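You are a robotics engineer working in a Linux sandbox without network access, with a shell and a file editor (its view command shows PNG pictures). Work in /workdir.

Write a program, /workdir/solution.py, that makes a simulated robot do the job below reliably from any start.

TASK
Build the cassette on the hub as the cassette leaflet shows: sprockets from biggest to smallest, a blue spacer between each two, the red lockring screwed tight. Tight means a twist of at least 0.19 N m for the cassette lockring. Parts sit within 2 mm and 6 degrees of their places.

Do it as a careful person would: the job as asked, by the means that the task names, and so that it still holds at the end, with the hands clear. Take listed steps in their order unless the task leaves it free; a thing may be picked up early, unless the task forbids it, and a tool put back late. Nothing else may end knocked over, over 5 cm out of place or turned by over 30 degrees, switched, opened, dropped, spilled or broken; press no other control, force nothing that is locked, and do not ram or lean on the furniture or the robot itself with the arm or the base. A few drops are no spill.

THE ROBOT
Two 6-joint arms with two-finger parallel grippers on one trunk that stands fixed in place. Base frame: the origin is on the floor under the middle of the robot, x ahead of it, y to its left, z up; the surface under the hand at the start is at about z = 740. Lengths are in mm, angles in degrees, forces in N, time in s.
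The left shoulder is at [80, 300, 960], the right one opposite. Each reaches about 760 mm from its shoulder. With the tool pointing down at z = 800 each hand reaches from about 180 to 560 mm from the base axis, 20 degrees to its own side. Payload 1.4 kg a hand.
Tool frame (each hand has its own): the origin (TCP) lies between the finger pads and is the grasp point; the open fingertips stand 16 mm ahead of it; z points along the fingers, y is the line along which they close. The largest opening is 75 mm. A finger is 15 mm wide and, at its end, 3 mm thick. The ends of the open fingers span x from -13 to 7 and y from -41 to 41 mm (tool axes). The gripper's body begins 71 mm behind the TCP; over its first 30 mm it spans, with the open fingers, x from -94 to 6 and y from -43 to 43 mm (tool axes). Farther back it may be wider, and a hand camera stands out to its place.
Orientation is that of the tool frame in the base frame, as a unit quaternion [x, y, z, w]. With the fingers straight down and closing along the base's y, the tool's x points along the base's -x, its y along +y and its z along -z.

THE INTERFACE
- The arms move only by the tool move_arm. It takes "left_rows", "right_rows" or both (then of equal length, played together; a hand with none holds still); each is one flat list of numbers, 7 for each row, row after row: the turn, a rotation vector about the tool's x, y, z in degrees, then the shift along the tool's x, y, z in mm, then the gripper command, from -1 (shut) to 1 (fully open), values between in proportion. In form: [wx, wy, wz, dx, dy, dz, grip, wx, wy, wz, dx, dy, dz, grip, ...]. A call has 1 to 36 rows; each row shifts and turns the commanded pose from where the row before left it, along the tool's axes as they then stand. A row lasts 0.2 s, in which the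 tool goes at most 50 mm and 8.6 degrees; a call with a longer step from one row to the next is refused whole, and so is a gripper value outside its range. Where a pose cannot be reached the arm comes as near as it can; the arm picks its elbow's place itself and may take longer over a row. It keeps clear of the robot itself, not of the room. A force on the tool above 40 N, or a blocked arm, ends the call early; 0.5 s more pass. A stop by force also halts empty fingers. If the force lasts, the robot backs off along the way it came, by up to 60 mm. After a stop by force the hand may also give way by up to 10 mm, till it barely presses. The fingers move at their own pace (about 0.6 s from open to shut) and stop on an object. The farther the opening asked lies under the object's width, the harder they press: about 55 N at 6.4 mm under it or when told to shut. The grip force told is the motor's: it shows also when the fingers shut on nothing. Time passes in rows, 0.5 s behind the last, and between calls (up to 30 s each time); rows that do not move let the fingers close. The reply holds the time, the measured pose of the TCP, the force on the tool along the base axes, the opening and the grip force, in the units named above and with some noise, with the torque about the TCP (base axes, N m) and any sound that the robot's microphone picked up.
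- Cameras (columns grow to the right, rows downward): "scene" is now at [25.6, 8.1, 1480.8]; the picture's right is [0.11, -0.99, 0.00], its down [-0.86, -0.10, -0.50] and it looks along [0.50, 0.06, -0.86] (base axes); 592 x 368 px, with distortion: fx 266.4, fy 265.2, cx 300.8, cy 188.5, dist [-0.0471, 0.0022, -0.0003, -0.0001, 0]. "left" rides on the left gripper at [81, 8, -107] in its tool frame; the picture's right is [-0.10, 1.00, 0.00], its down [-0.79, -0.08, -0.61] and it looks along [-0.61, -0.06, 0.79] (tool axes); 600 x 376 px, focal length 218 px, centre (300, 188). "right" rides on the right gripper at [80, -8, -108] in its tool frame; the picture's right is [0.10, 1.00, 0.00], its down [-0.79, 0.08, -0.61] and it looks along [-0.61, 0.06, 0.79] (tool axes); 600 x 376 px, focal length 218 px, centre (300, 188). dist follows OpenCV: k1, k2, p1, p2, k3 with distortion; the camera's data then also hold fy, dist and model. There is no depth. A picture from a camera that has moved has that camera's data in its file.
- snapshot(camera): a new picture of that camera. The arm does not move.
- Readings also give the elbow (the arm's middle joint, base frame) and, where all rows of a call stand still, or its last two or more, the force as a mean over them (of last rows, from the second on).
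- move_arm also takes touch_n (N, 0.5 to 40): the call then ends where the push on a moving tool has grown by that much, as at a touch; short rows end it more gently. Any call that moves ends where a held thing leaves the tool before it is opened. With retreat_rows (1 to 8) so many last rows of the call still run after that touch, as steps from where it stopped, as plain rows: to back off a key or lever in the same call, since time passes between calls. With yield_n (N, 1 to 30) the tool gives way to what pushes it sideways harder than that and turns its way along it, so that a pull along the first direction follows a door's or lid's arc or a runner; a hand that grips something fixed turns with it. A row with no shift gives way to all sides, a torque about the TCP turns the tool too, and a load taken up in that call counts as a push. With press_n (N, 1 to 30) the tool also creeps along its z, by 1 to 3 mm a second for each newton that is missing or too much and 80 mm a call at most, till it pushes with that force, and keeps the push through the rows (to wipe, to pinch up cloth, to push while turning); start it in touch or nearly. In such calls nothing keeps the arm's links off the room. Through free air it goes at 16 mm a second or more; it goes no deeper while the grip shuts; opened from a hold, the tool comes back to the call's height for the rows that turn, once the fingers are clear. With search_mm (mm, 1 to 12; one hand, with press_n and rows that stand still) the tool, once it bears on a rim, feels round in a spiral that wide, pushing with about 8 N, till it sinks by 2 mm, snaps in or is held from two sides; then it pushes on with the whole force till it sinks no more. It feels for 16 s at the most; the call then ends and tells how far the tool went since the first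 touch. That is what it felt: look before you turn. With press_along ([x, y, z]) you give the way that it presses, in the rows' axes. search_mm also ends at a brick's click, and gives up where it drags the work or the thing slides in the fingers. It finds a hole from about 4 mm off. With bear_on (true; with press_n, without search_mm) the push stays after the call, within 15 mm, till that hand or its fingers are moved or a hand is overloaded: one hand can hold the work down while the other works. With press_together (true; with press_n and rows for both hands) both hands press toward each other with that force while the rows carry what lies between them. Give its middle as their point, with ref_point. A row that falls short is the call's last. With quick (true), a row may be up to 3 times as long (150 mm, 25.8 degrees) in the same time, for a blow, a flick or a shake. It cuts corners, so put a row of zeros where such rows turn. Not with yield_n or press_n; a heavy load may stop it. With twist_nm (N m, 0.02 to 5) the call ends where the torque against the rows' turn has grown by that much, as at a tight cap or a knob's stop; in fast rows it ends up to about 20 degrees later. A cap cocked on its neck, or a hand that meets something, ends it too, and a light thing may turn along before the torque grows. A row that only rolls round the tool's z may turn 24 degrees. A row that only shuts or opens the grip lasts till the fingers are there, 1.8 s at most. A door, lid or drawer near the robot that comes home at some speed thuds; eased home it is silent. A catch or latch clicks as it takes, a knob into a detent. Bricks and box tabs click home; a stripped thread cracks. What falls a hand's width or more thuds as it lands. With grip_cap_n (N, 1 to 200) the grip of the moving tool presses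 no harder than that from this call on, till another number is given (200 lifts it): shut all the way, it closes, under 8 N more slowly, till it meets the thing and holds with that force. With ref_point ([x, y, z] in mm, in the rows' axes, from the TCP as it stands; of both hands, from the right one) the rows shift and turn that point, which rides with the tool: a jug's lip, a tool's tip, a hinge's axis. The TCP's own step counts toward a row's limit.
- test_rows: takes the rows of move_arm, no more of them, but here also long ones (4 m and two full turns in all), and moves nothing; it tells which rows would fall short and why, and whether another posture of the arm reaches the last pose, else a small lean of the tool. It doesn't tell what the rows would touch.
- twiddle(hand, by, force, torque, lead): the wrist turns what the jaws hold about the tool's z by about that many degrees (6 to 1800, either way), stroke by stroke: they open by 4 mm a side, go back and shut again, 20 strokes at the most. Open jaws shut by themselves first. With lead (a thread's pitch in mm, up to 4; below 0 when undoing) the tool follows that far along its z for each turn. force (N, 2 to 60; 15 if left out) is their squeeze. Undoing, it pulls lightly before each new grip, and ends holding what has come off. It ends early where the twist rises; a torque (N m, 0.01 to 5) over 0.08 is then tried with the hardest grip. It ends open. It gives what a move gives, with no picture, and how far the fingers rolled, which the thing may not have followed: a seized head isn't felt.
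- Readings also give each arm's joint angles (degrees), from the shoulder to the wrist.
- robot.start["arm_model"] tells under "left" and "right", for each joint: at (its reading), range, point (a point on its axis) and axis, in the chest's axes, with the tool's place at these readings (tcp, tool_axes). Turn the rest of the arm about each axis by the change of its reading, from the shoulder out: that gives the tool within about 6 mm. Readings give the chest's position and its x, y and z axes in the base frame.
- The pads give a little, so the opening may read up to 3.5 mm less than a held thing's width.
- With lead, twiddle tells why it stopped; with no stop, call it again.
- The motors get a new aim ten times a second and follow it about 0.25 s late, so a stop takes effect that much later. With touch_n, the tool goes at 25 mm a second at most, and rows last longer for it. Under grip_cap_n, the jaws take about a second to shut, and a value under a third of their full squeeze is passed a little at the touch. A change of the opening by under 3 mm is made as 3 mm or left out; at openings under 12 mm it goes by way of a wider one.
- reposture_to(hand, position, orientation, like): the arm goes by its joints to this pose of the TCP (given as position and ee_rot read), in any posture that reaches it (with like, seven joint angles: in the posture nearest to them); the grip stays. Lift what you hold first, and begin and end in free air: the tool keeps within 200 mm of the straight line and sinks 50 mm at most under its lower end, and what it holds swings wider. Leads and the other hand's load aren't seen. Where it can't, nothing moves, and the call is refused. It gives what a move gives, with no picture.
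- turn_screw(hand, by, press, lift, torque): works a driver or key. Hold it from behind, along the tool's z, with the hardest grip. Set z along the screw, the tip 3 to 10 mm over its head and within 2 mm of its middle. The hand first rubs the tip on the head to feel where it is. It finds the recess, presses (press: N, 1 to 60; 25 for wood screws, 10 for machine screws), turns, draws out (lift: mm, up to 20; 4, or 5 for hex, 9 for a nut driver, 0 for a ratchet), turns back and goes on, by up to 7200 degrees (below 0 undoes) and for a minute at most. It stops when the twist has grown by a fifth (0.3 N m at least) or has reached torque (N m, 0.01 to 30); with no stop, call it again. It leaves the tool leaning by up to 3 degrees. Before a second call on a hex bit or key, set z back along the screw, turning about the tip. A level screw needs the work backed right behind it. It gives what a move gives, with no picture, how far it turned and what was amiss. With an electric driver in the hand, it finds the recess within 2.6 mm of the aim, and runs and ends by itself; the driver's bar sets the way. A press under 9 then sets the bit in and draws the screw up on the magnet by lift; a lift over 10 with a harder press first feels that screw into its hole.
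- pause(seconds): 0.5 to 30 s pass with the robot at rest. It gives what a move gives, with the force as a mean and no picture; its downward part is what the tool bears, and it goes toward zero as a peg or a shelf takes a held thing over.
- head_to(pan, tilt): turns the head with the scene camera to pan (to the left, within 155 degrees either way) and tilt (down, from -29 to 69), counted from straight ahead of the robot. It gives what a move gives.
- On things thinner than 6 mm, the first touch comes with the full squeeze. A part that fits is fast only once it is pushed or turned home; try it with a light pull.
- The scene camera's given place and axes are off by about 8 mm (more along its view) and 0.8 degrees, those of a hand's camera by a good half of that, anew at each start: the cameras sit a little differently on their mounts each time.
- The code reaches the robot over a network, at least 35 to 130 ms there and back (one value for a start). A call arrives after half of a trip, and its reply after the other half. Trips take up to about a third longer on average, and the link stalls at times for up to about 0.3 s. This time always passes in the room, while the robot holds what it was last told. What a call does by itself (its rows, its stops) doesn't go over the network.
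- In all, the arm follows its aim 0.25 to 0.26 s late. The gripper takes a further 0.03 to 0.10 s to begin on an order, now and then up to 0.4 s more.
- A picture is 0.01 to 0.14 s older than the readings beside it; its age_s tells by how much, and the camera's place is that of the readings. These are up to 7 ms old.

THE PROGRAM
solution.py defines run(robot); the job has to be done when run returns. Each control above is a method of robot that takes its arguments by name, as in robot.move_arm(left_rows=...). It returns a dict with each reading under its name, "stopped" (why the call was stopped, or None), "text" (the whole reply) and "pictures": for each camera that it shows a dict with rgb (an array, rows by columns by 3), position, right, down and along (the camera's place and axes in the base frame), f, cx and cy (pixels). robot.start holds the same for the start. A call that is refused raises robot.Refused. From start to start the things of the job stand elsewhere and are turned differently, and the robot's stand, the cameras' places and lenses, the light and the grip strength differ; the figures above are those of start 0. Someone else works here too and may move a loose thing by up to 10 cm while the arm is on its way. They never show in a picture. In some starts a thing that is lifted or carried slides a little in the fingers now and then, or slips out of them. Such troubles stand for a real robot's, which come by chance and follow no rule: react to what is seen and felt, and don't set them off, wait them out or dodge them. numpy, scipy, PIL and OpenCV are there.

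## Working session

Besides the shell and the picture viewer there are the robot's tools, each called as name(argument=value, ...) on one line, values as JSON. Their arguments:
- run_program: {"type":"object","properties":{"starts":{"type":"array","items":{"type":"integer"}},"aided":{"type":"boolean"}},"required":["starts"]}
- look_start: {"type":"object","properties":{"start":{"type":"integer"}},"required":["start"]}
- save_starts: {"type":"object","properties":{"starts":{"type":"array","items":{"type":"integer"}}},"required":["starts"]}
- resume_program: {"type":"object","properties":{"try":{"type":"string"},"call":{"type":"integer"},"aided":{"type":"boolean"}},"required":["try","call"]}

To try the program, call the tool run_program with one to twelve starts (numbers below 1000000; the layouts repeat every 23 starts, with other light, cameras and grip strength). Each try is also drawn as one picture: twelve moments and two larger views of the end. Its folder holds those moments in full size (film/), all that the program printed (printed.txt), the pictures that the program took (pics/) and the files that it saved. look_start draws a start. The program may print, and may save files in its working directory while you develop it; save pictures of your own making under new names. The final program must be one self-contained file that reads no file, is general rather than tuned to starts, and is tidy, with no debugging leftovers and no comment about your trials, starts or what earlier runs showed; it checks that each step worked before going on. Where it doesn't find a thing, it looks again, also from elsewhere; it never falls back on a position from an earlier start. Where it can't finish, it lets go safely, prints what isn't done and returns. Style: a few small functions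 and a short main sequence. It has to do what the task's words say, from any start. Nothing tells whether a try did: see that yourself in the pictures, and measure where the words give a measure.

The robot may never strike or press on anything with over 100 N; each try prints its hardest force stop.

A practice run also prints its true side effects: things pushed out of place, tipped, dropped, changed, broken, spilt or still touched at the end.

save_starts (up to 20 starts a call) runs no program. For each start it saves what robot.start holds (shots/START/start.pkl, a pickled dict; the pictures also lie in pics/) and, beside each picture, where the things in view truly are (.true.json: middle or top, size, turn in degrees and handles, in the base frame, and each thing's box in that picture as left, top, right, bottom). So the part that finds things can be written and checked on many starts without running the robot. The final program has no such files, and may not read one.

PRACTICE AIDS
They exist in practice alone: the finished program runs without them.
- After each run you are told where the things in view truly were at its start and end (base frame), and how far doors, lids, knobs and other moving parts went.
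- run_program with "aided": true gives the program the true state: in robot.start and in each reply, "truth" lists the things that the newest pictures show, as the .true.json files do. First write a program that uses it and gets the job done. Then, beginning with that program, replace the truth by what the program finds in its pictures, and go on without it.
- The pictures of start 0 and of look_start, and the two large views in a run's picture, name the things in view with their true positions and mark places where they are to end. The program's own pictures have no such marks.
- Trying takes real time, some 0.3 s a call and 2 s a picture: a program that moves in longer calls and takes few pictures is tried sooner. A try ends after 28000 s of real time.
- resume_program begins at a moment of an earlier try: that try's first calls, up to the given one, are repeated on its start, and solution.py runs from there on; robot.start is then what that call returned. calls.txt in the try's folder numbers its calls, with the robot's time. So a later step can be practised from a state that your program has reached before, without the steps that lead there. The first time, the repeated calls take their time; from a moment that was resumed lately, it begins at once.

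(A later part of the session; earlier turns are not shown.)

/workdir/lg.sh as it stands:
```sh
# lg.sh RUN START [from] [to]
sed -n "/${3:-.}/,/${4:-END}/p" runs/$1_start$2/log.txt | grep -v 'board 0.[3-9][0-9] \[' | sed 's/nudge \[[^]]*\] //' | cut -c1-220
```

run_program(starts=[0,2,7,4])

```text
start 0: the program ran to its end; ended at 85 s after 48 calls; force stops 0; side effects: none; picture: runs/011_start0/film.png
truly, at the start (base frame, mm): twenty-eight tooth sprocket middle [548.0, 152.0, 811.0], turned -85.0 degrees; cassette spacer middle [494.0, -98.0, 763.0], turned -85.0 degrees; twenty-five tooth sprocket middle [527.0, 400.0, 805.0], turned -85.0 degrees; cassette spacer middle [500.0, -173.0, 763.0], turned -85.0 degrees; twenty-three tooth sprocket middle [588.0, -305.0, 801.0], turned -85.0 degrees; cassette spacer middle [506.0, -247.0, 763.0], turned -85.0 degrees; twenty-one tooth sprocket middle [567.0, -65.0, 797.0], turned -85.0 degrees; cassette spacer middle [513.0, -322.0, 763.0], turned -85.0 degrees; nineteen tooth sprocket middle [537.0, 278.0, 793.0], turned -85.0 degrees; cassette spacer middle [419.0, -104.0, 763.0], turned -85.0 degrees; seventeen tooth sprocket middle [577.0, -182.0, 789.0], turned -85.0 degrees; cassette spacer middle [425.0, -179.0, 763.0], turned -85.0 degrees; fifteen tooth sprocket middle [420.0, 316.0, 763.0], turned 20.0 degrees; cassette spacer middle [432.0, -254.0, 763.0], turned -85.0 degrees; fourteen tooth sprocket middle [412.0, 408.0, 763.0], turned 13.0 degrees; cassette spacer middle [438.0, -328.0, 763.0], turned -85.0 degrees
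truly, at the end (base frame, mm): twenty-eight tooth sprocket middle [432.0, 28.0, 870.0], turned -85.0 degrees; cassette spacer middle [493.0, -98.0, 763.0], turned -85.0 degrees; cassette spacer middle [500.0, -173.0, 763.0], turned -85.0 degrees; twenty-three tooth sprocket middle [588.0, -305.0, 801.0], turned -85.0 degrees; cassette spacer middle [506.0, -247.0, 763.0], turned -85.0 degrees; twenty-one tooth sprocket middle [567.0, -65.0, 797.0], turned -85.0 degrees; cassette spacer middle [513.0, -322.0, 763.0], turned -85.0 degrees; nineteen tooth sprocket middle [537.0, 278.0, 793.0], turned -85.0 degrees; cassette spacer middle [419.0, -104.0, 763.0], turned -85.0 degrees; seventeen tooth sprocket middle [577.0, -182.0, 789.0], turned -85.0 degrees; cassette spacer middle [425.0, -179.0, 763.0], turned -85.0 degrees; fifteen tooth sprocket middle [420.0, 316.0, 763.0], turned 20.0 degrees; cassette spacer middle [432.0, -254.0, 763.0], turned -85.0 degrees; fourteen tooth sprocket middle [412.0, 408.0, 763.0], turned 13.0 degrees; thirteen tooth sprocket middle [427.0, 226.0, 763.0], turned 6.0 degrees; cassette lockring middle [434.0, 147.0, 761.0], turned -85.0 degrees

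start 2: the program ran to its end; ended at 80 s after 44 calls; force stops 0; side effects: none; picture: runs/011_start2/film.png
truly, at the start (base frame, mm): twenty-eight tooth sprocket middle [588.0, 33.0, 811.0], turned -97.0 degrees; cassette spacer middle [483.0, -200.0, 763.0], turned -97.0 degrees; twenty-five tooth sprocket middle [618.0, 280.0, 805.0], turned -97.0 degrees; cassette spacer middle [474.0, -275.0, 763.0], turned -97.0 degrees; twenty-three tooth sprocket middle [533.0, -422.0, 801.0], turned -97.0 degrees; cassette spacer middle [465.0, -349.0, 763.0], turned -97.0 degrees; twenty-one tooth sprocket middle [562.0, -183.0, 797.0], turned -97.0 degrees; cassette spacer middle [456.0, -424.0, 763.0], turned -97.0 degrees; nineteen tooth sprocket middle [604.0, 159.0, 793.0], turned -97.0 degrees; cassette spacer middle [409.0, -191.0, 763.0], turned -97.0 degrees; seventeen tooth sprocket middle [548.0, -300.0, 789.0], turned -97.0 degrees; cassette spacer middle [400.0, -266.0, 763.0], turned -97.0 degrees; fifteen tooth sprocket middle [496.0, 220.0, 763.0], turned 8.0 degrees; cassette spacer middle [391.0, -340.0, 763.0], turned -97.0 degrees; cassette spacer middle [382.0, -414.0, 763.0], turned -97.0 degrees; thirteen tooth sprocket middle [486.0, 131.0, 763.0], turned -6.0 degrees
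truly, at the end (base frame, mm): twenty-eight tooth sprocket middle [449.0, -65.0, 861.0], turned -137.0 degrees; cassette spacer middle [483.0, -200.0, 763.0], turned -97.0 degrees; twenty-five tooth sprocket middle [618.0, 280.0, 805.0], turned -97.0 degrees; cassette spacer middle [474.0, -275.0, 763.0], turned -97.0 degrees; twenty-three tooth sprocket middle [533.0, -422.0, 801.0], turned -97.0 degrees; cassette spacer middle [465.0, -349.0, 763.0], turned -97.0 degrees; twenty-one tooth sprocket middle [562.0, -183.0, 797.0], turned -97.0 degrees; nineteen tooth sprocket middle [604.0, 159.0, 793.0], turned -97.0 degrees; cassette spacer middle [409.0, -191.0, 763.0], turned -97.0 degrees; seventeen tooth sprocket middle [548.0, -300.0, 789.0], turned -97.0 degrees; cassette spacer middle [400.0, -266.0, 763.0], turned -97.0 degrees; fifteen tooth sprocket middle [496.0, 220.0, 763.0], turned 8.0 degrees; cassette spacer middle [391.0, -340.0, 763.0], turned -97.0 degrees; fourteen tooth sprocket middle [508.0, 311.0, 763.0], turned 1.0 degrees; cassette spacer middle [382.0, -414.0, 763.0], turned -97.0 degrees; thirteen tooth sprocket middle [486.0, 131.0, 763.0], turned -6.0 degrees

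start 7: the program ran to its end; ended at 52 s after 28 calls; force stops 0; side effects: cs cog28 is still touched; picture: runs/011_start7/film.png
truly, at the start (base frame, mm): twenty-eight tooth sprocket middle [603.0, 51.0, 811.0], turned -85.0 degrees; cassette spacer middle [550.0, -199.0, 763.0], turned -85.0 degrees; twenty-five tooth sprocket middle [580.0, 298.0, 805.0], turned -85.0 degrees; cassette spacer middle [557.0, -274.0, 763.0], turned -85.0 degrees; twenty-three tooth sprocket middle [646.0, -406.0, 801.0], turned -85.0 degrees; cassette spacer middle [564.0, -349.0, 763.0], turned -85.0 degrees; twenty-one tooth sprocket middle [623.0, -166.0, 797.0], turned -85.0 degrees; cassette spacer middle [571.0, -423.0, 763.0], turned -85.0 degrees; nineteen tooth sprocket middle [591.0, 177.0, 793.0], turned -85.0 degrees; cassette spacer middle [475.0, -206.0, 763.0], turned -85.0 degrees; seventeen tooth sprocket middle [634.0, -283.0, 789.0], turned -85.0 degrees; cassette spacer middle [482.0, -281.0, 763.0], turned -85.0 degrees; fifteen tooth sprocket middle [474.0, 214.0, 763.0], turned 20.0 degrees; cassette spacer middle [489.0, -356.0, 763.0], turned -85.0 degrees; fourteen tooth sprocket middle [465.0, 305.0, 763.0], turned 13.0 degrees; cassette spacer middle [496.0, -430.0, 763.0], turned -85.0 degrees
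truly, at the end (base frame, mm): twenty-eight tooth sprocket middle [601.0, 52.0, 811.0], turned -69.0 degrees; cassette spacer middle [550.0, -199.0, 763.0], turned -85.0 degrees; twenty-five tooth sprocket middle [580.0, 298.0, 805.0], turned -85.0 degrees; cassette spacer middle [557.0, -274.0, 763.0], turned -85.0 degrees; twenty-three tooth sprocket middle [646.0, -406.0, 801.0], turned -85.0 degrees; cassette spacer middle [564.0, -349.0, 763.0], turned -85.0 degrees; twenty-one tooth sprocket middle [623.0, -166.0, 797.0], turned -85.0 degrees; cassette spacer middle [571.0, -423.0, 763.0], turned -85.0 degrees; nineteen tooth sprocket middle [591.0, 177.0, 793.0], turned -85.0 degrees; cassette spacer middle [475.0, -206.0, 763.0], turned -85.0 degrees; seventeen tooth sprocket middle [634.0, -283.0, 789.0], turned -85.0 degrees; cassette spacer middle [482.0, -281.0, 763.0], turned -85.0 degrees; fifteen tooth sprocket middle [474.0, 214.0, 763.0], turned 20.0 degrees; cassette spacer middle [489.0, -356.0, 763.0], turned -85.0 degrees; fourteen tooth sprocket middle [465.0, 305.0, 763.0], turned 13.0 degrees; cassette spacer middle [496.0, -430.0, 763.0], turned -85.0 degrees

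start 4: the program ran to its end; ended at 78 s after 44 calls; force stops 0; side effects: none; picture: runs/011_start4/film.png
truly, at the start (base frame, mm): twenty-eight tooth sprocket middle [558.0, 98.0, 811.0], turned -92.0 degrees; cassette spacer middle [473.0, -144.0, 763.0], turned -92.0 degrees; twenty-five tooth sprocket middle [566.0, 346.0, 805.0], turned -92.0 degrees; cassette spacer middle [471.0, -219.0, 763.0], turned -92.0 degrees; twenty-three tooth sprocket middle [542.0, -361.0, 801.0], turned -92.0 degrees; cassette spacer middle [468.0, -294.0, 763.0], turned -92.0 degrees; twenty-one tooth sprocket middle [550.0, -120.0, 797.0], turned -92.0 degrees; cassette spacer middle [465.0, -369.0, 763.0], turned -92.0 degrees; nineteen tooth sprocket middle [562.0, 224.0, 793.0], turned -92.0 degrees; cassette spacer middle [398.0, -141.0, 763.0], turned -92.0 degrees; seventeen tooth sprocket middle [546.0, -238.0, 789.0], turned -92.0 degrees; cassette spacer middle [396.0, -216.0, 763.0], turned -92.0 degrees; fifteen tooth sprocket middle [450.0, 276.0, 763.0], turned 13.0 degrees; cassette spacer middle [393.0, -291.0, 763.0], turned -92.0 degrees; fourteen tooth sprocket middle [453.0, 368.0, 763.0], turned 6.0 degrees; cassette spacer middle [390.0, -366.0, 763.0], turned -92.0 degrees
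truly, at the end (base frame, mm): twenty-eight tooth sprocket middle [428.0, -12.0, 859.0], turned -132.0 degrees; cassette spacer middle [473.0, -144.0, 763.0], turned -92.0 degrees; twenty-five tooth sprocket middle [566.0, 346.0, 805.0], turned -92.0 degrees; cassette spacer middle [471.0, -219.0, 763.0], turned -92.0 degrees; cassette spacer middle [468.0, -294.0, 763.0], turned -92.0 degrees; twenty-one tooth sprocket middle [550.0, -120.0, 797.0], turned -92.0 degrees; cassette spacer middle [465.0, -369.0, 763.0], turned -92.0 degrees; nineteen tooth sprocket middle [562.0, 224.0, 793.0], turned -92.0 degrees; cassette spacer middle [398.0, -141.0, 763.0], turned -92.0 degrees; seventeen tooth sprocket middle [546.0, -238.0, 789.0], turned -92.0 degrees; cassette spacer middle [396.0, -216.0, 763.0], turned -92.0 degrees; fifteen tooth sprocket middle [450.0, 276.0, 763.0], turned 13.0 degrees; cassette spacer middle [393.0, -291.0, 763.0], turned -92.0 degrees; fourteen tooth sprocket middle [453.0, 368.0, 763.0], turned 6.0 degrees; thirteen tooth sprocket middle [447.0, 186.0, 763.0], turned -1.0 degrees; cassette lockring middle [444.0, 106.0, 761.0], turned -92.0 degrees
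```

```bash
cd /workdir; for s in 0 2 7 4; do echo; echo S$s; grep -E '!!|take_|lifted|attempts' runs/011_start$s/log.txt | cut -c1-200 | sed -E 's/([0-9]\.[0-9])[0-9]+/\1/g';  sh lg.sh 011 $s | tail -6; done
```

```text
S0
[12|22] == take_standing 28-tooth sprocket
[21|46] lifted 22.6 1.7 21.8 [-14.8, 5.0, -5.1] lean 0.9
[43|79] force 21.5 attempts 2
[43|79] part 0.63 ONHUB [ -0.2 -0.8 879.6] tilt [-0.3 -3.9] phase -0.2 inhand [20.7 -0.1 55.1]
[43|79] force 21.5 attempts 2
[45|81] grip (13.7,) -> 14.2 0.6 q [ -7. 45. 111. -58. -72. -75.]
[48|84] part 0.65 ONHUB [ -0.1 -0.7 871. ] tilt [-0.9 -7.6] phase 0.4
[48|84] EXC [('_run', 914), ('step', 835), ('<lambda>', 855), ('f', 905), ('put_on', 804)] Trouble('it has not slid down to its place')
[48|84] END real 148 cpu 9

S2
[12|23] == take_standing 28-tooth sprocket
[23|48] lifted 9.2 3.7 5.7 [-13.4, 3.0, -4.5] lean 8.2
[24|49] lifted 14.2 3.4 4.7 [-0.9, 0.2, -4.8] lean 8.2
[25|50] lifted 25.0 3.4 2.9 [10.2, -1.7, -1.5] lean 8.2
[39|74] force 58.2 attempts 1
[39|74] part 0.67 ONHUB [ -0.3 -0.9 875.8] tilt [0.7 0.1] phase 0.3 inhand [22.7 -0.2 61. ]
[39|74] force 58.2 attempts 1
[41|76] grip (13.2,) -> 13.3 0.2 q [-17. 64. 79. -54. -72. -93.]
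[44|79] part 0.73 ONHUB [ -0.3 -0.9 862.3] tilt [-2.1 -7.3] phase 0.0
[44|79] EXC [('main', 840), ('step', 835), ('<lambda>', 855), ('f', 905), ('put_on', 804)] Trouble('it has not slid down to its place')
[44|79] END real 113 cpu 8

S7
[12|22] == take_standing 28-tooth sprocket
[25|48] lifted -0.5 1.9 22.1 [8.1, -1.1, 0.6] lean 1.9
[26|49] lifted -1.4 1.9 22.0 [2.6, -0.8, 3.4] lean 1.9
[27|50] lifted -0.9 1.9 22.2 [-3.9, 0.2, 0.5] lean 1.9
[28|51] EXC [('main', 840), ('step', 832), ('<lambda>', 855), ('f', 905), ('take_standing', 728)] Trouble('it sticks in its slot')
[24|46] grip (0, 4) -> 1.7 21.5 q [-14. 68. 15. 72. -39. 64.]
[25|48] lifted -0.5588215469973647 1.9 22.1 [8.1, -1.1, 0.6] lean 1.9466028087467682
[26|49] lifted -1.411190499264535 1.9 22.0 [2.6, -0.8, 3.4] lean 1.9466028087467682
[27|50] lifted -0.9357018424005901 1.9 22.2 [-3.9, 0.2, 0.5] lean 1.9466028087467682
[28|51] EXC [('main', 840), ('step', 832), ('<lambda>', 855), ('f', 905), ('take_standing', 728)] Trouble('it sticks in its slot')
[28|51] END real 76 cpu 7

S4
[12|22] == take_standing 28-tooth sprocket
[22|46] lifted 17.7 2.0 7.3 [-0.9, 0.4, -4.0] lean 0.3
[23|47] lifted 24.5 2.0 7.0 [7.6, -0.2, -1.6] lean 0.3
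[39|72] force 52.8 attempts 1
[39|72] part 0.70 ONHUB [ -0.3 -0.8 873.9] tilt [-0.2 -0. ] phase 0.2 inhand [31. -0.4 46.7]
[39|72] force 52.8 attempts 1
[41|75] grip (13.6,) -> 13.7 0.2 q [-12. 59. 95. -63. -69. -93.]
[44|78] part 0.72 ONHUB [ -0.3 -1.1 860.8] tilt [-3.7 -6.9] phase 0.2
[44|78] EXC [('_run', 914), ('step', 835), ('<lambda>', 855), ('f', 905), ('put_on', 804)] Trouble('it has not slid down to its place')
[44|78] END real 106 cpu 9
```

```bash
cd /workdir && ls && wc -l src/*.py && cat mk.sh lg.sh res.py ed.py
```

```text
arm.py
arm2.py
base.py
bba.py
bfit.py
dev.py
e1.py
e2.py
e3.py
e4.py
ed.py
geo.py
gfit.py
gfit2.py
ik.py
kin.py
lay.py
lg.sh
mk.sh
ov.py
pics
res.py
runs
sheet.py
shots
solution.py
src
start0
t.py
t10.py
t11.py
t2.py
t3.py
t4.py
t5.py
t6.py
t7.py
t8.py
t9.py
v
zoom.py
   83 src/a_kin.py
  181 src/b_vision.py
   69 src/c_scene.py
   42 src/d_track.py
  123 src/e_arm.py
  135 src/f_bench.py
  213 src/g_task.py
   78 src/z_dev.py
  924 total
cat src/[a-z]_*.py > solution.py && python3 -c "import ast;ast.parse(open('solution.py').read())"
# lg.sh RUN START [from] [to]
sed -n "/${3:-.}/,/${4:-END}/p" runs/$1_start$2/log.txt | grep -v 'board 0.[3-9][0-9] \[' | sed 's/nudge \[[^]]*\] //' | cut -c1-220
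# res.py RUNDIR CALL 'expr using b' : build solution.py for resume_program
import sys,zlib,base64,os
os.system('sh mk.sh');d=base64.b64encode(zlib.compress(open(f'{sys.argv[1]}/state{sys.argv[2]}.pkl','rb').read()))
open('solution.py','a').write(f'\n_STATE={d!r}\n_CALL={sys.argv[2]}\n_RESUME=lambda b:{sys.argv[3]}\n')
def sub(f,*pairs):
    s=open(f).read()
    for a,b in zip(pairs[::2],pairs[1::2]):
        assert a in s,a
        s=s.replace(a,b)
    open(f,'w').write(s)
def cut(f,a,b,new):
    s=open(f).read();i=s.index(a);j=s.index(b,i+1) if b else len(s);open(f,'w').write(s[:i]+new+s[j:])
```

```bash
cd /workdir && cat src/a_kin.py src/b_vision.py src/c_scene.py
```

```text
from collections import namedtuple
from itertools import product

import cv2
import numpy as np
from scipy.spatial.transform import Rotation

X, Y, Z = np.eye(3)
inv, norm = np.linalg.inv, np.linalg.norm


# ---------------------------------------------------------------- frames

def turn(vector):
    """The 4x4 frame turned by a rotation vector in degrees."""
    frame = np.eye(4)
    frame[:3, :3] = cv2.Rodrigues(np.radians(np.asarray(vector, float)))[0]
    return frame


def shift(x, y, z):
    frame = np.eye(4)
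    frame[:3, 3] = x, y, z
    return frame


def nudge(six):
    return shift(*six[3:]) @ turn(six[:3])


def difference(a, b):
    """The turn and the shift that lead from frame a to frame b, in a's axes."""
    step = inv(a) @ b
    return np.r_[Rotation.from_matrix(step[:3, :3]).as_rotvec(degrees=True), step[:3, 3]]


def between(a, b, count):
    """Evenly spaced frames from after a up to b."""
    return [a @ nudge(difference(a, b) * (k + 1) / count) for k in range(count)]


# ---------------------------------------------------------------- arm kinematics

SIDE = {"left": 1, "right": -1}
LINKS = [(Z, (20, 0, 0)), (Y, (0, 0, 264)), (Y, (0, 0, 252.24)), (Y, (0, 0, 74)), (-X, (0, 0, 0)), (Z, (44, 0, 166.1))]
LIMITS = np.array([[-140, 140], [-88, 118], [12, 161], [-74.2, 101.8], [-88, 88], [-118, 118]])


def chain(hand, joints):
    """The frame in front of each joint, and last the tool's."""
    frames = [shift(60, 300 * SIDE[hand], 960)]
    for angle, (axis, link) in zip(joints, LINKS):
        frames.append(frames[-1] @ turn(axis * angle) @ shift(*link))
    return frames


def joints_for(hand, tool):
    """The joint angles for a tool frame; the elbow's is negative by the missing reach."""
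    wrist = (tool @ [-44, 0, -166.1, 1])[:3] - [60, 300 * SIDE[hand], 960]
    swing = np.arctan2(wrist[1], wrist[0])
    axes = (turn(-Z * np.degrees(swing)) @ tool)[:3, :3]
    dip = np.arctan2(-axes[2, 2], axes[0, 2])
    out, up = norm(wrist[:2]) - 20 - 74 * np.cos(dip), wrist[2] + 74 * np.sin(dip)
    upper, fore, span = 264, 252.24, np.hypot(out, up)
    elbow = np.arccos(np.clip((span ** 2 - upper ** 2 - fore ** 2) / (2 * upper * fore), -1, 1))
    shoulder = np.arctan2(out, up) - np.arctan2(fore * np.sin(elbow), upper + fore * np.cos(elbow))
    level = np.array([-np.sin(dip), 0, -np.cos(dip)])
    roll = np.arctan2(-level @ axes[:, 1], level @ axes[:, 0])
    joints = np.degrees([swing, shoulder, elbow, dip + np.pi / 2 - shoulder - elbow, np.arcsin(axes[1, 2]), roll])
    joints[2] -= max(0, span - upper - fore)
    return joints


def read_tool(reply, hand):
    frame = shift(*reply[hand + "_position"])
    frame[:3, :3] = Rotation.from_quat(reply[hand + "_ee_rot"]).as_matrix()
    return frame


def camera_frame(picture):
    frame = shift(*picture["position"])
    frame[:3, :3] = Rotation.from_matrix(np.transpose([picture["right"], picture["down"], picture["along"]])).as_matrix()
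    return frame


# ---------------------------------------------------------------- edge models
# An edge model has a row for each point: its place, the edge's direction (the thing lies to the left,
# seen from above), the thing's half thickness there, and the thing's tone.

ANY, GREEN, BLUE, RED, LIGHT = range(5)


def edges(points, directions, tone=ANY, half=0.):
    directions = np.broadcast_to(directions, points.shape)
    return np.c_[points, directions / norm(directions, axis=1)[:, None], np.tile([half, tone], (len(points), 1))]


def polyline(corners, spacing, tone=ANY, half=0.):
    corners, lines = np.array(corners, float), []
    for a, b in zip(corners, corners[1:]):
        count = max(1, round(norm(b - a) / spacing))
        lines.append(edges(a + np.outer((np.arange(count) + .5) / count, b - a), b - a, tone, half))
    return np.vstack(lines)


def rectangle(x, y, z, half_x, half_y, spacing, tone=ANY, half=0.):
    signs = (1, 1), (-1, 1), (-1, -1), (1, -1), (1, 1)
    return polyline([(x + a * half_x, y + b * half_y, z) for a, b in signs], spacing, tone, half)


def polar(radius, degrees):
    angle = np.radians(degrees)
    return np.stack([radius * np.cos(angle), radius * np.sin(angle), 0 * angle], -1)


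def circle(centre, radius, count, tone=ANY, half=0.):
    angle = np.arange(count) * 360 / count
    return edges(centre + polar(radius, angle), polar(1, angle + 90), tone, half)


def hole(model):
    return model * [1, 1, 1, -1, -1, -1, 1, 1]


def ring_model(outer, inner, half, tone):
    return np.vstack([circle(0, outer, 48, tone, half), hole(circle(0, inner, 40, tone, half))])


def sprocket_model(teeth):
    pitch = 6.35 / np.sin(np.pi / teeth)
    flank, tooth = (a.ravel() for a in np.meshgrid([-.75, -.4, 0, .4, .75], np.arange(teeth)))
    outline = [polar(pitch - 4 + 7.2 * abs(t) ** 2.3, (tooth + .5 + t / 2) * 360 / teeth) for t in (flank, flank + .01)]
    tabs = np.arange(9) * 40.
    model = [edges(outline[0], outline[1] - outline[0], half=.9)]
    for radius, angle, way in (15.9, 0, -90), (16.8, 8, 0), (17.95, 20, -90), (16.8, 32, 180):
        model.append(edges(polar(radius, tabs + angle), polar(1, tabs + angle + way), half=.9))
    if teeth > 17:
        size = min(5.5, .67 * teeth - 9.5)
        model += [hole(circle(centre, size, 8, half=.9)) for centre in polar(pitch / 2 + 9.85, tabs)]
    return np.vstack(model)


def finger_model(hand):
    front = [(6, 37.3, 16), (6, 39.7, 16), (6, 44.4, -10.2), (7.5, 60.4, -52.3)]
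    back = [(-6, 37.3, 16), (-12.55, 37.3, 10.3), (-39.4, 38.8, -20.15)]
    lines = [np.multiply(line, (1, side, 1)) for line in (front, back) for side in (1, -1)]
    lines += [[(7.5, -60.4, -52.3), (7.5, -60.4, -60.7), (-20, -60.4, -60.7)], [(7.5, 9, -62.44), (7.5, 28, -62.44)]]
    return np.vstack([polyline(np.multiply(line, (1, SIDE[hand], 1)), 2.5) for line in lines])


def place(frame, points):
    return points @ frame[:3, :3].T + frame[:3, 3]


# ---------------------------------------------------------------- fitting models to a picture

Fit = namedtuple("Fit", "merit share nudge information")


def tones(rgb):
    """How green, blue, red and light each pixel is."""
    r, g, b = np.moveaxis(rgb, -1, 0)
    total = r + g + b + 30
    shares = (g - np.maximum(r, .9 * b)) / total * 25 - .4, (b - np.maximum(r, g)) / total * 12 - .9, (r - np.maximum(g, b)) / total * 8 - 1.2
    return [share.clip(0, 1) for share in shares] + [np.log(total)]


def slope(image):
    return (cv2.Sobel(image, -1, 1, 0) + 1j * cv2.Sobel(image, -1, 0, 1)) / 8


def spread_out(field, blur):
    """Blur a complex image so that a thin line keeps its height."""
    real, imaginary = (cv2.GaussianBlur(np.float32(part), (0, 0), blur) for part in (field.real, field.imag))
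    return (real + 1j * imaginary) * float(2.5 * np.hypot(blur, 1))


class View:
    """A hand camera's picture. Pixels are complex numbers: column + 1j * row."""

    def __init__(self, picture):
        self.light = cv2.GaussianBlur(np.float32(picture["rgb"]) ** 2, (0, 0), .6)
        self.rgb = np.sqrt(self.light)
        self.focal, self.centre = picture["f"], complex(picture["cx"] - .5, picture["cy"] - .5)
        self.inside = np.pad(np.ones(np.subtract(self.rgb.shape[:2], 8), bool), 4)
        colour = slope(self.rgb)
        fields = [(colour ** 2).sum(-1) / ((abs(colour) ** 2).sum(-1) + 40) / 3] + [slope(t) for t in tones(self.rgb)]
        self.fields = {blur: np.stack([spread_out(field, blur) for field in fields]) for blur in (6, 3, 1.5, .7)}

    def pixel(self, points):
        return self.centre + self.focal * (points[..., 0] + 1j * points[..., 1]) / np.maximum(points[..., 2], 5)

    def index(self, pixels):
        rows, columns = self.inside.shape
        return (pixels.imag + .5).astype(int).clip(0, rows - 1), (pixels.real + .5).astype(int).clip(0, columns - 1)

    def project(self, model, frame):
        """The visible edge points: pixels, inward normals, their motion for a nudge of the frame, tones."""
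        points, eye = model[:, :3].copy(), inv(frame)[:3, 3]
        outward = np.cross(model[:, 3:6], Z)
        points[:, 2] += model[:, 6] * np.sign(((points - eye) * outward).sum(1) * (eye[2] - points[:, 2]))
        seen = place(frame, points)
        pixels = self.pixel(seen)
        along = self.pixel(place(frame, points + .01 * model[:, 3:6])) - pixels
        normals = -1j * np.exp(1j * np.angle(along)) * np.where(eye[2] < points[:, 2], -1, 1)
        motion = np.stack([self.pixel(place(frame @ nudge(step), points)) - pixels for step in np.eye(6) * .01]) * 100
        visible = np.flatnonzero((seen[:, 2] > 20) & self.inside[self.index(pixels)])
        return pixels[visible], normals[visible], motion[:, visible], model[visible, 7].astype(int)

    def nearest_edges(self, pixels, normals, tone, reach):
        """How far along each normal the best edge lies, and its strength from 0 to 1."""
        steps = np.arange(-reach - 1, reach + 1.01, .5)
        probes = pixels[:, None] + normals[:, None] * steps
        profile = cv2.remap(self.light, np.float32(probes.real), np.float32(probes.imag), cv2.INTER_CUBIC, borderMode=cv2.BORDER_REPLICATE)
        rise = norm(profile[:, 2:] - profile[:, :-2], axis=-1) / np.sqrt(4 * profile.mean((1, 2))[:, None] + 100)
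        before, at, after, steps = rise[:, :-2], rise[:, 1:-1], rise[:, 2:], steps[2:-2]
        agreement = self.agreement(probes[:, 2:-2], normals[:, None], tone[:, None], 1.5).clip(0)
        peaks = np.where((at >= before) & (at >= after), at, 0)
        best = np.arange(len(pixels)), (np.sqrt(peaks) * agreement * np.exp(-.5 * (steps / reach) ** 2)).argmax(1)
        offset = steps[best[1]] + (.25 * (before - after) / np.minimum(before - 2 * at + after, -1e-6))[best].clip(-.5, .5)
        return offset, (peaks[best] / 12).clip(0, 1) * (agreement[best] * 4).clip(0, 1)

    def agreement(self, pixels, normals, tone, blur):
        return (self.fields[blur][(tone, *self.index(pixels))] * np.where(tone == ANY, normals ** 2, normals).conj()).real

    def guesses(self, model, frame, spread):
        """Promising nudges of the frame, from a random search that goes from blurred to sharp edges."""
        pixels, normals, motion, tone = self.project(model, frame)
        random, stiffness = np.random.default_rng(0), inv(spread)
        metric = (motion @ motion.conj().T).real / max(1, len(pixels))

        def score(nudges, blur):
            fit = self.agreement(pixels + nudges @ motion, normals, tone, blur).clip(-1, 1).sum(-1) / max(1, len(pixels))
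            return fit - .004 * (nudges @ stiffness * nudges).sum(-1)

        blurs = [blur for blur in self.fields if blur < 1 + .5 * np.sqrt(np.trace(metric @ spread))]
        pool = random.multivariate_normal(np.zeros(6), 2 * spread, 1500 * len(blurs))
        pool = pool[np.argsort(-score(pool, blurs[0]))[:24]]
        for blur in np.repeat(blurs, 4):
            steps = random.multivariate_normal(np.zeros(6), inv(4 * stiffness + 5 * metric / blur ** 2), (len(pool), 25))
            steps[:, 0] = 0
            pool += steps[np.arange(len(pool)), score(pool[:, None] + steps, blur).argmax(1)]
        return [np.zeros(6), *pool[np.argsort(-score(pool, blurs[-1]))[:6]]]

    def refine(self, model, frame, spread, guess):
        stiffness = inv(spread)
        for reach in 4, 3, 2, 2, 1.5:
            pixels, normals, motion, tone = self.project(model, frame @ nudge(guess))
            if len(pixels) < 8:
                return Fit(-np.inf, 0, guess, np.zeros((6, 6)))
            offset, strength = self.nearest_edges(pixels, normals, tone, reach)
            across, step = (motion * normals.conj()).real, np.zeros(6)
            for _ in range(4):
                weight = strength / (1 + ((offset - step @ across) / (.4 * reach)) ** 2) ** 2
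                pull = across * weight * 10 / (1 + weight.sum() / 60)
                step = np.linalg.solve(pull @ across.T + stiffness, pull @ offset - stiffness @ guess)
            guess = guess + step
        share = weight.sum() / (len(pixels) + 10)
        return Fit(share - .003 * guess @ stiffness @ guess, share, guess, pull @ across.T)

    def fit(self, model, frame, spread):
        """Fit a model that is expected at frame (in the camera's frame), give or take the covariance spread."""
        fits = [self.refine(model, frame, spread, guess) for guess in self.guesses(model, frame, spread)]
        return max(fits, key=lambda fit: fit.merit)


# ---------------------------------------------------------------- the kit
# Places are given in the board's frame: x away from the robot, y to the left, z as in the base frame.

BOARD_TOP = 752
SLOTS = {28: 0, 25: 248, 23: -459, 21: -218, 19: 126, 17: -336}
PEGS = {15: 175.3, 14: 267.3, 13: 85.2}
SPACER_PEGS = [(x, -244 - 75 * k) for x in (-151, -76) for k in range(4)]
MAT = (-76.5, -114, BOARD_TOP, 106.25, 421.75)
LABELS = [(-29.15, y) for y in SLOTS.values()] + [(-163.8, y) for y in PEGS.values()]
BOARD = np.vstack([rectangle(*MAT, 10, GREEN)]
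                  + [hole(rectangle(x, y, BOARD_TOP + .3, 9.1, 17.1, 6.5, GREEN)) for x, y in LABELS]
                  + [circle((x, y, 765.5), 15.85, 16, LIGHT) for x, y in SPACER_PEGS])
HUB_PLACE = shift(-125.7, -114.3, 0)
SEAT, SPLINE_TOP, THREAD_TOP = 849.4, 886.5, 895.9
HUB_OUTLINE = [(771, 47), (787, 12), (790, 27), (840, 12), (842.5, 27), (SEAT, 20.5), (SPLINE_TOP, 16.8), (THREAD_TOP, 12.1), (900, 4.4)]
HUB = np.vstack([rectangle(0, 0, 761.6, 47.8, 59.9, 6, half=9.5), circle(Z * 788.7, 27.2, 40, half=1.5),
                 circle(Z * 841.2, 27.2, 48, half=1.4), circle(Z * 891.8, 12.3, 48, half=4.1),
                 hole(circle(Z * 897.8, 4.4, 16, LIGHT, -1.9))])


def in_hub(points, outline, margin):
    """Which points (hub frame) lie in a body of revolution, given as (top, radius) from the bottom up."""
    tops, radii = np.transpose(outline)
    height, distance = points[..., 2:], norm(points[..., :2], axis=-1, keepdims=True)
    return ((height < tops + margin) & (height > np.r_[0, tops[:-1]] - abs(margin)) & (distance < radii + margin)).any(-1)


def in_hand(points, opening, margin):
    """Which points (tool frame) lie in the fingers, the gripper's body or its camera."""
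    x, y, z = points[..., 0], abs(points[..., 1]), points[..., 2]
    heights = -62, -52, -10, 10, 16
    fingers = ((abs(z + 23) < 39 + margin) & (x < 6.5 + margin) & (x > np.interp(z, heights, (-80, -70, -31, -13, -6)) - margin)
               & (y > opening / 2 - margin) & (y < opening / 2 + np.interp(z, heights, (23, 23, 7, 3.5, 2.4)) + margin))
    boxes = ((-43, 0, -78), (51, max(50, opening / 2 + 24), 17)), ((-44, 0, -145), (38, 38, 55)), ((55, 0, -118), (55, 32, 27))
    return fingers | np.any([(abs(points - middle) < np.add(half, margin)).all(-1) for middle, half in boxes], 0)


def hand_points(opening):
    """Points spread over the hand, in the tool's frame."""
    grid = np.stack(np.meshgrid(np.arange(-93, 111, 12.6), np.linspace(-1, 1, 9) * max(49, opening / 2 + 23), np.arange(-63, -200, -14.)), -1).reshape(-1, 3)
    outline = [(6, 23, -62), (6, 7, -10), (6, 1, 16), (-6, 1, 16), (-39, 1, -20), (-80, 10, -55), (-94, 23, -62)]
    finger = polyline(np.add(outline, (0, opening / 2, 0)), 4)[:, :3]
    return np.vstack([grid[in_hand(grid, opening, 0)], finger, finger * (1, -1, 1)])


def scene_pixels(picture, points):
    axes = np.array([picture["right"], picture["down"], picture["along"]])
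    seen = (points - picture["position"]) @ axes.T
    flat = (seen[..., :2] / np.maximum(seen[..., 2:], 1)).clip(-2, 2)
    k1, k2 = picture.get("dist", (0, 0))[:2]
    square = (flat ** 2).sum(-1, keepdims=True)
    focal = picture["f"], picture.get("fy", picture["f"])
    return np.float32(flat * (1 + k1 * square + k2 * square ** 2) * focal + (picture["cx"] - .5, picture["cy"] - .5))


def find_board(picture):
    """The board's frame in the base frame, from the green mat in a scene picture, and how well it matches."""
    green = tones(cv2.GaussianBlur(np.float32(picture["rgb"]), (0, 0), .7))[0]
    grid = np.stack(np.meshgrid(np.arange(100, 850, 4.), np.arange(-800, 800, 4.), BOARD_TOP, indexing="ij"), -1)[:, :, 0]
    template = np.pad(np.pad(np.full((47, 205), .1, np.float32), 3, constant_values=1), 3, constant_values=-1)
    found = []
    for yaw in np.arange(-30, 30.1, .5):
        points = place(turn(Z * yaw), grid)
        match = cv2.matchTemplate(cv2.remap(green, scene_pixels(picture, points), None, cv2.INTER_LINEAR), template, cv2.TM_CCORR)
        x, y, _ = points[tuple(np.add(np.unravel_index(match.argmax(), match.shape), np.array(template.shape) // 2))]
        found.append((shift(x, y, 0) @ turn(Z * yaw) @ shift(-MAT[0], -MAT[1], 0), match.max() / template.clip(0).sum()))
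    return max(found, key=lambda entry: entry[1])
```

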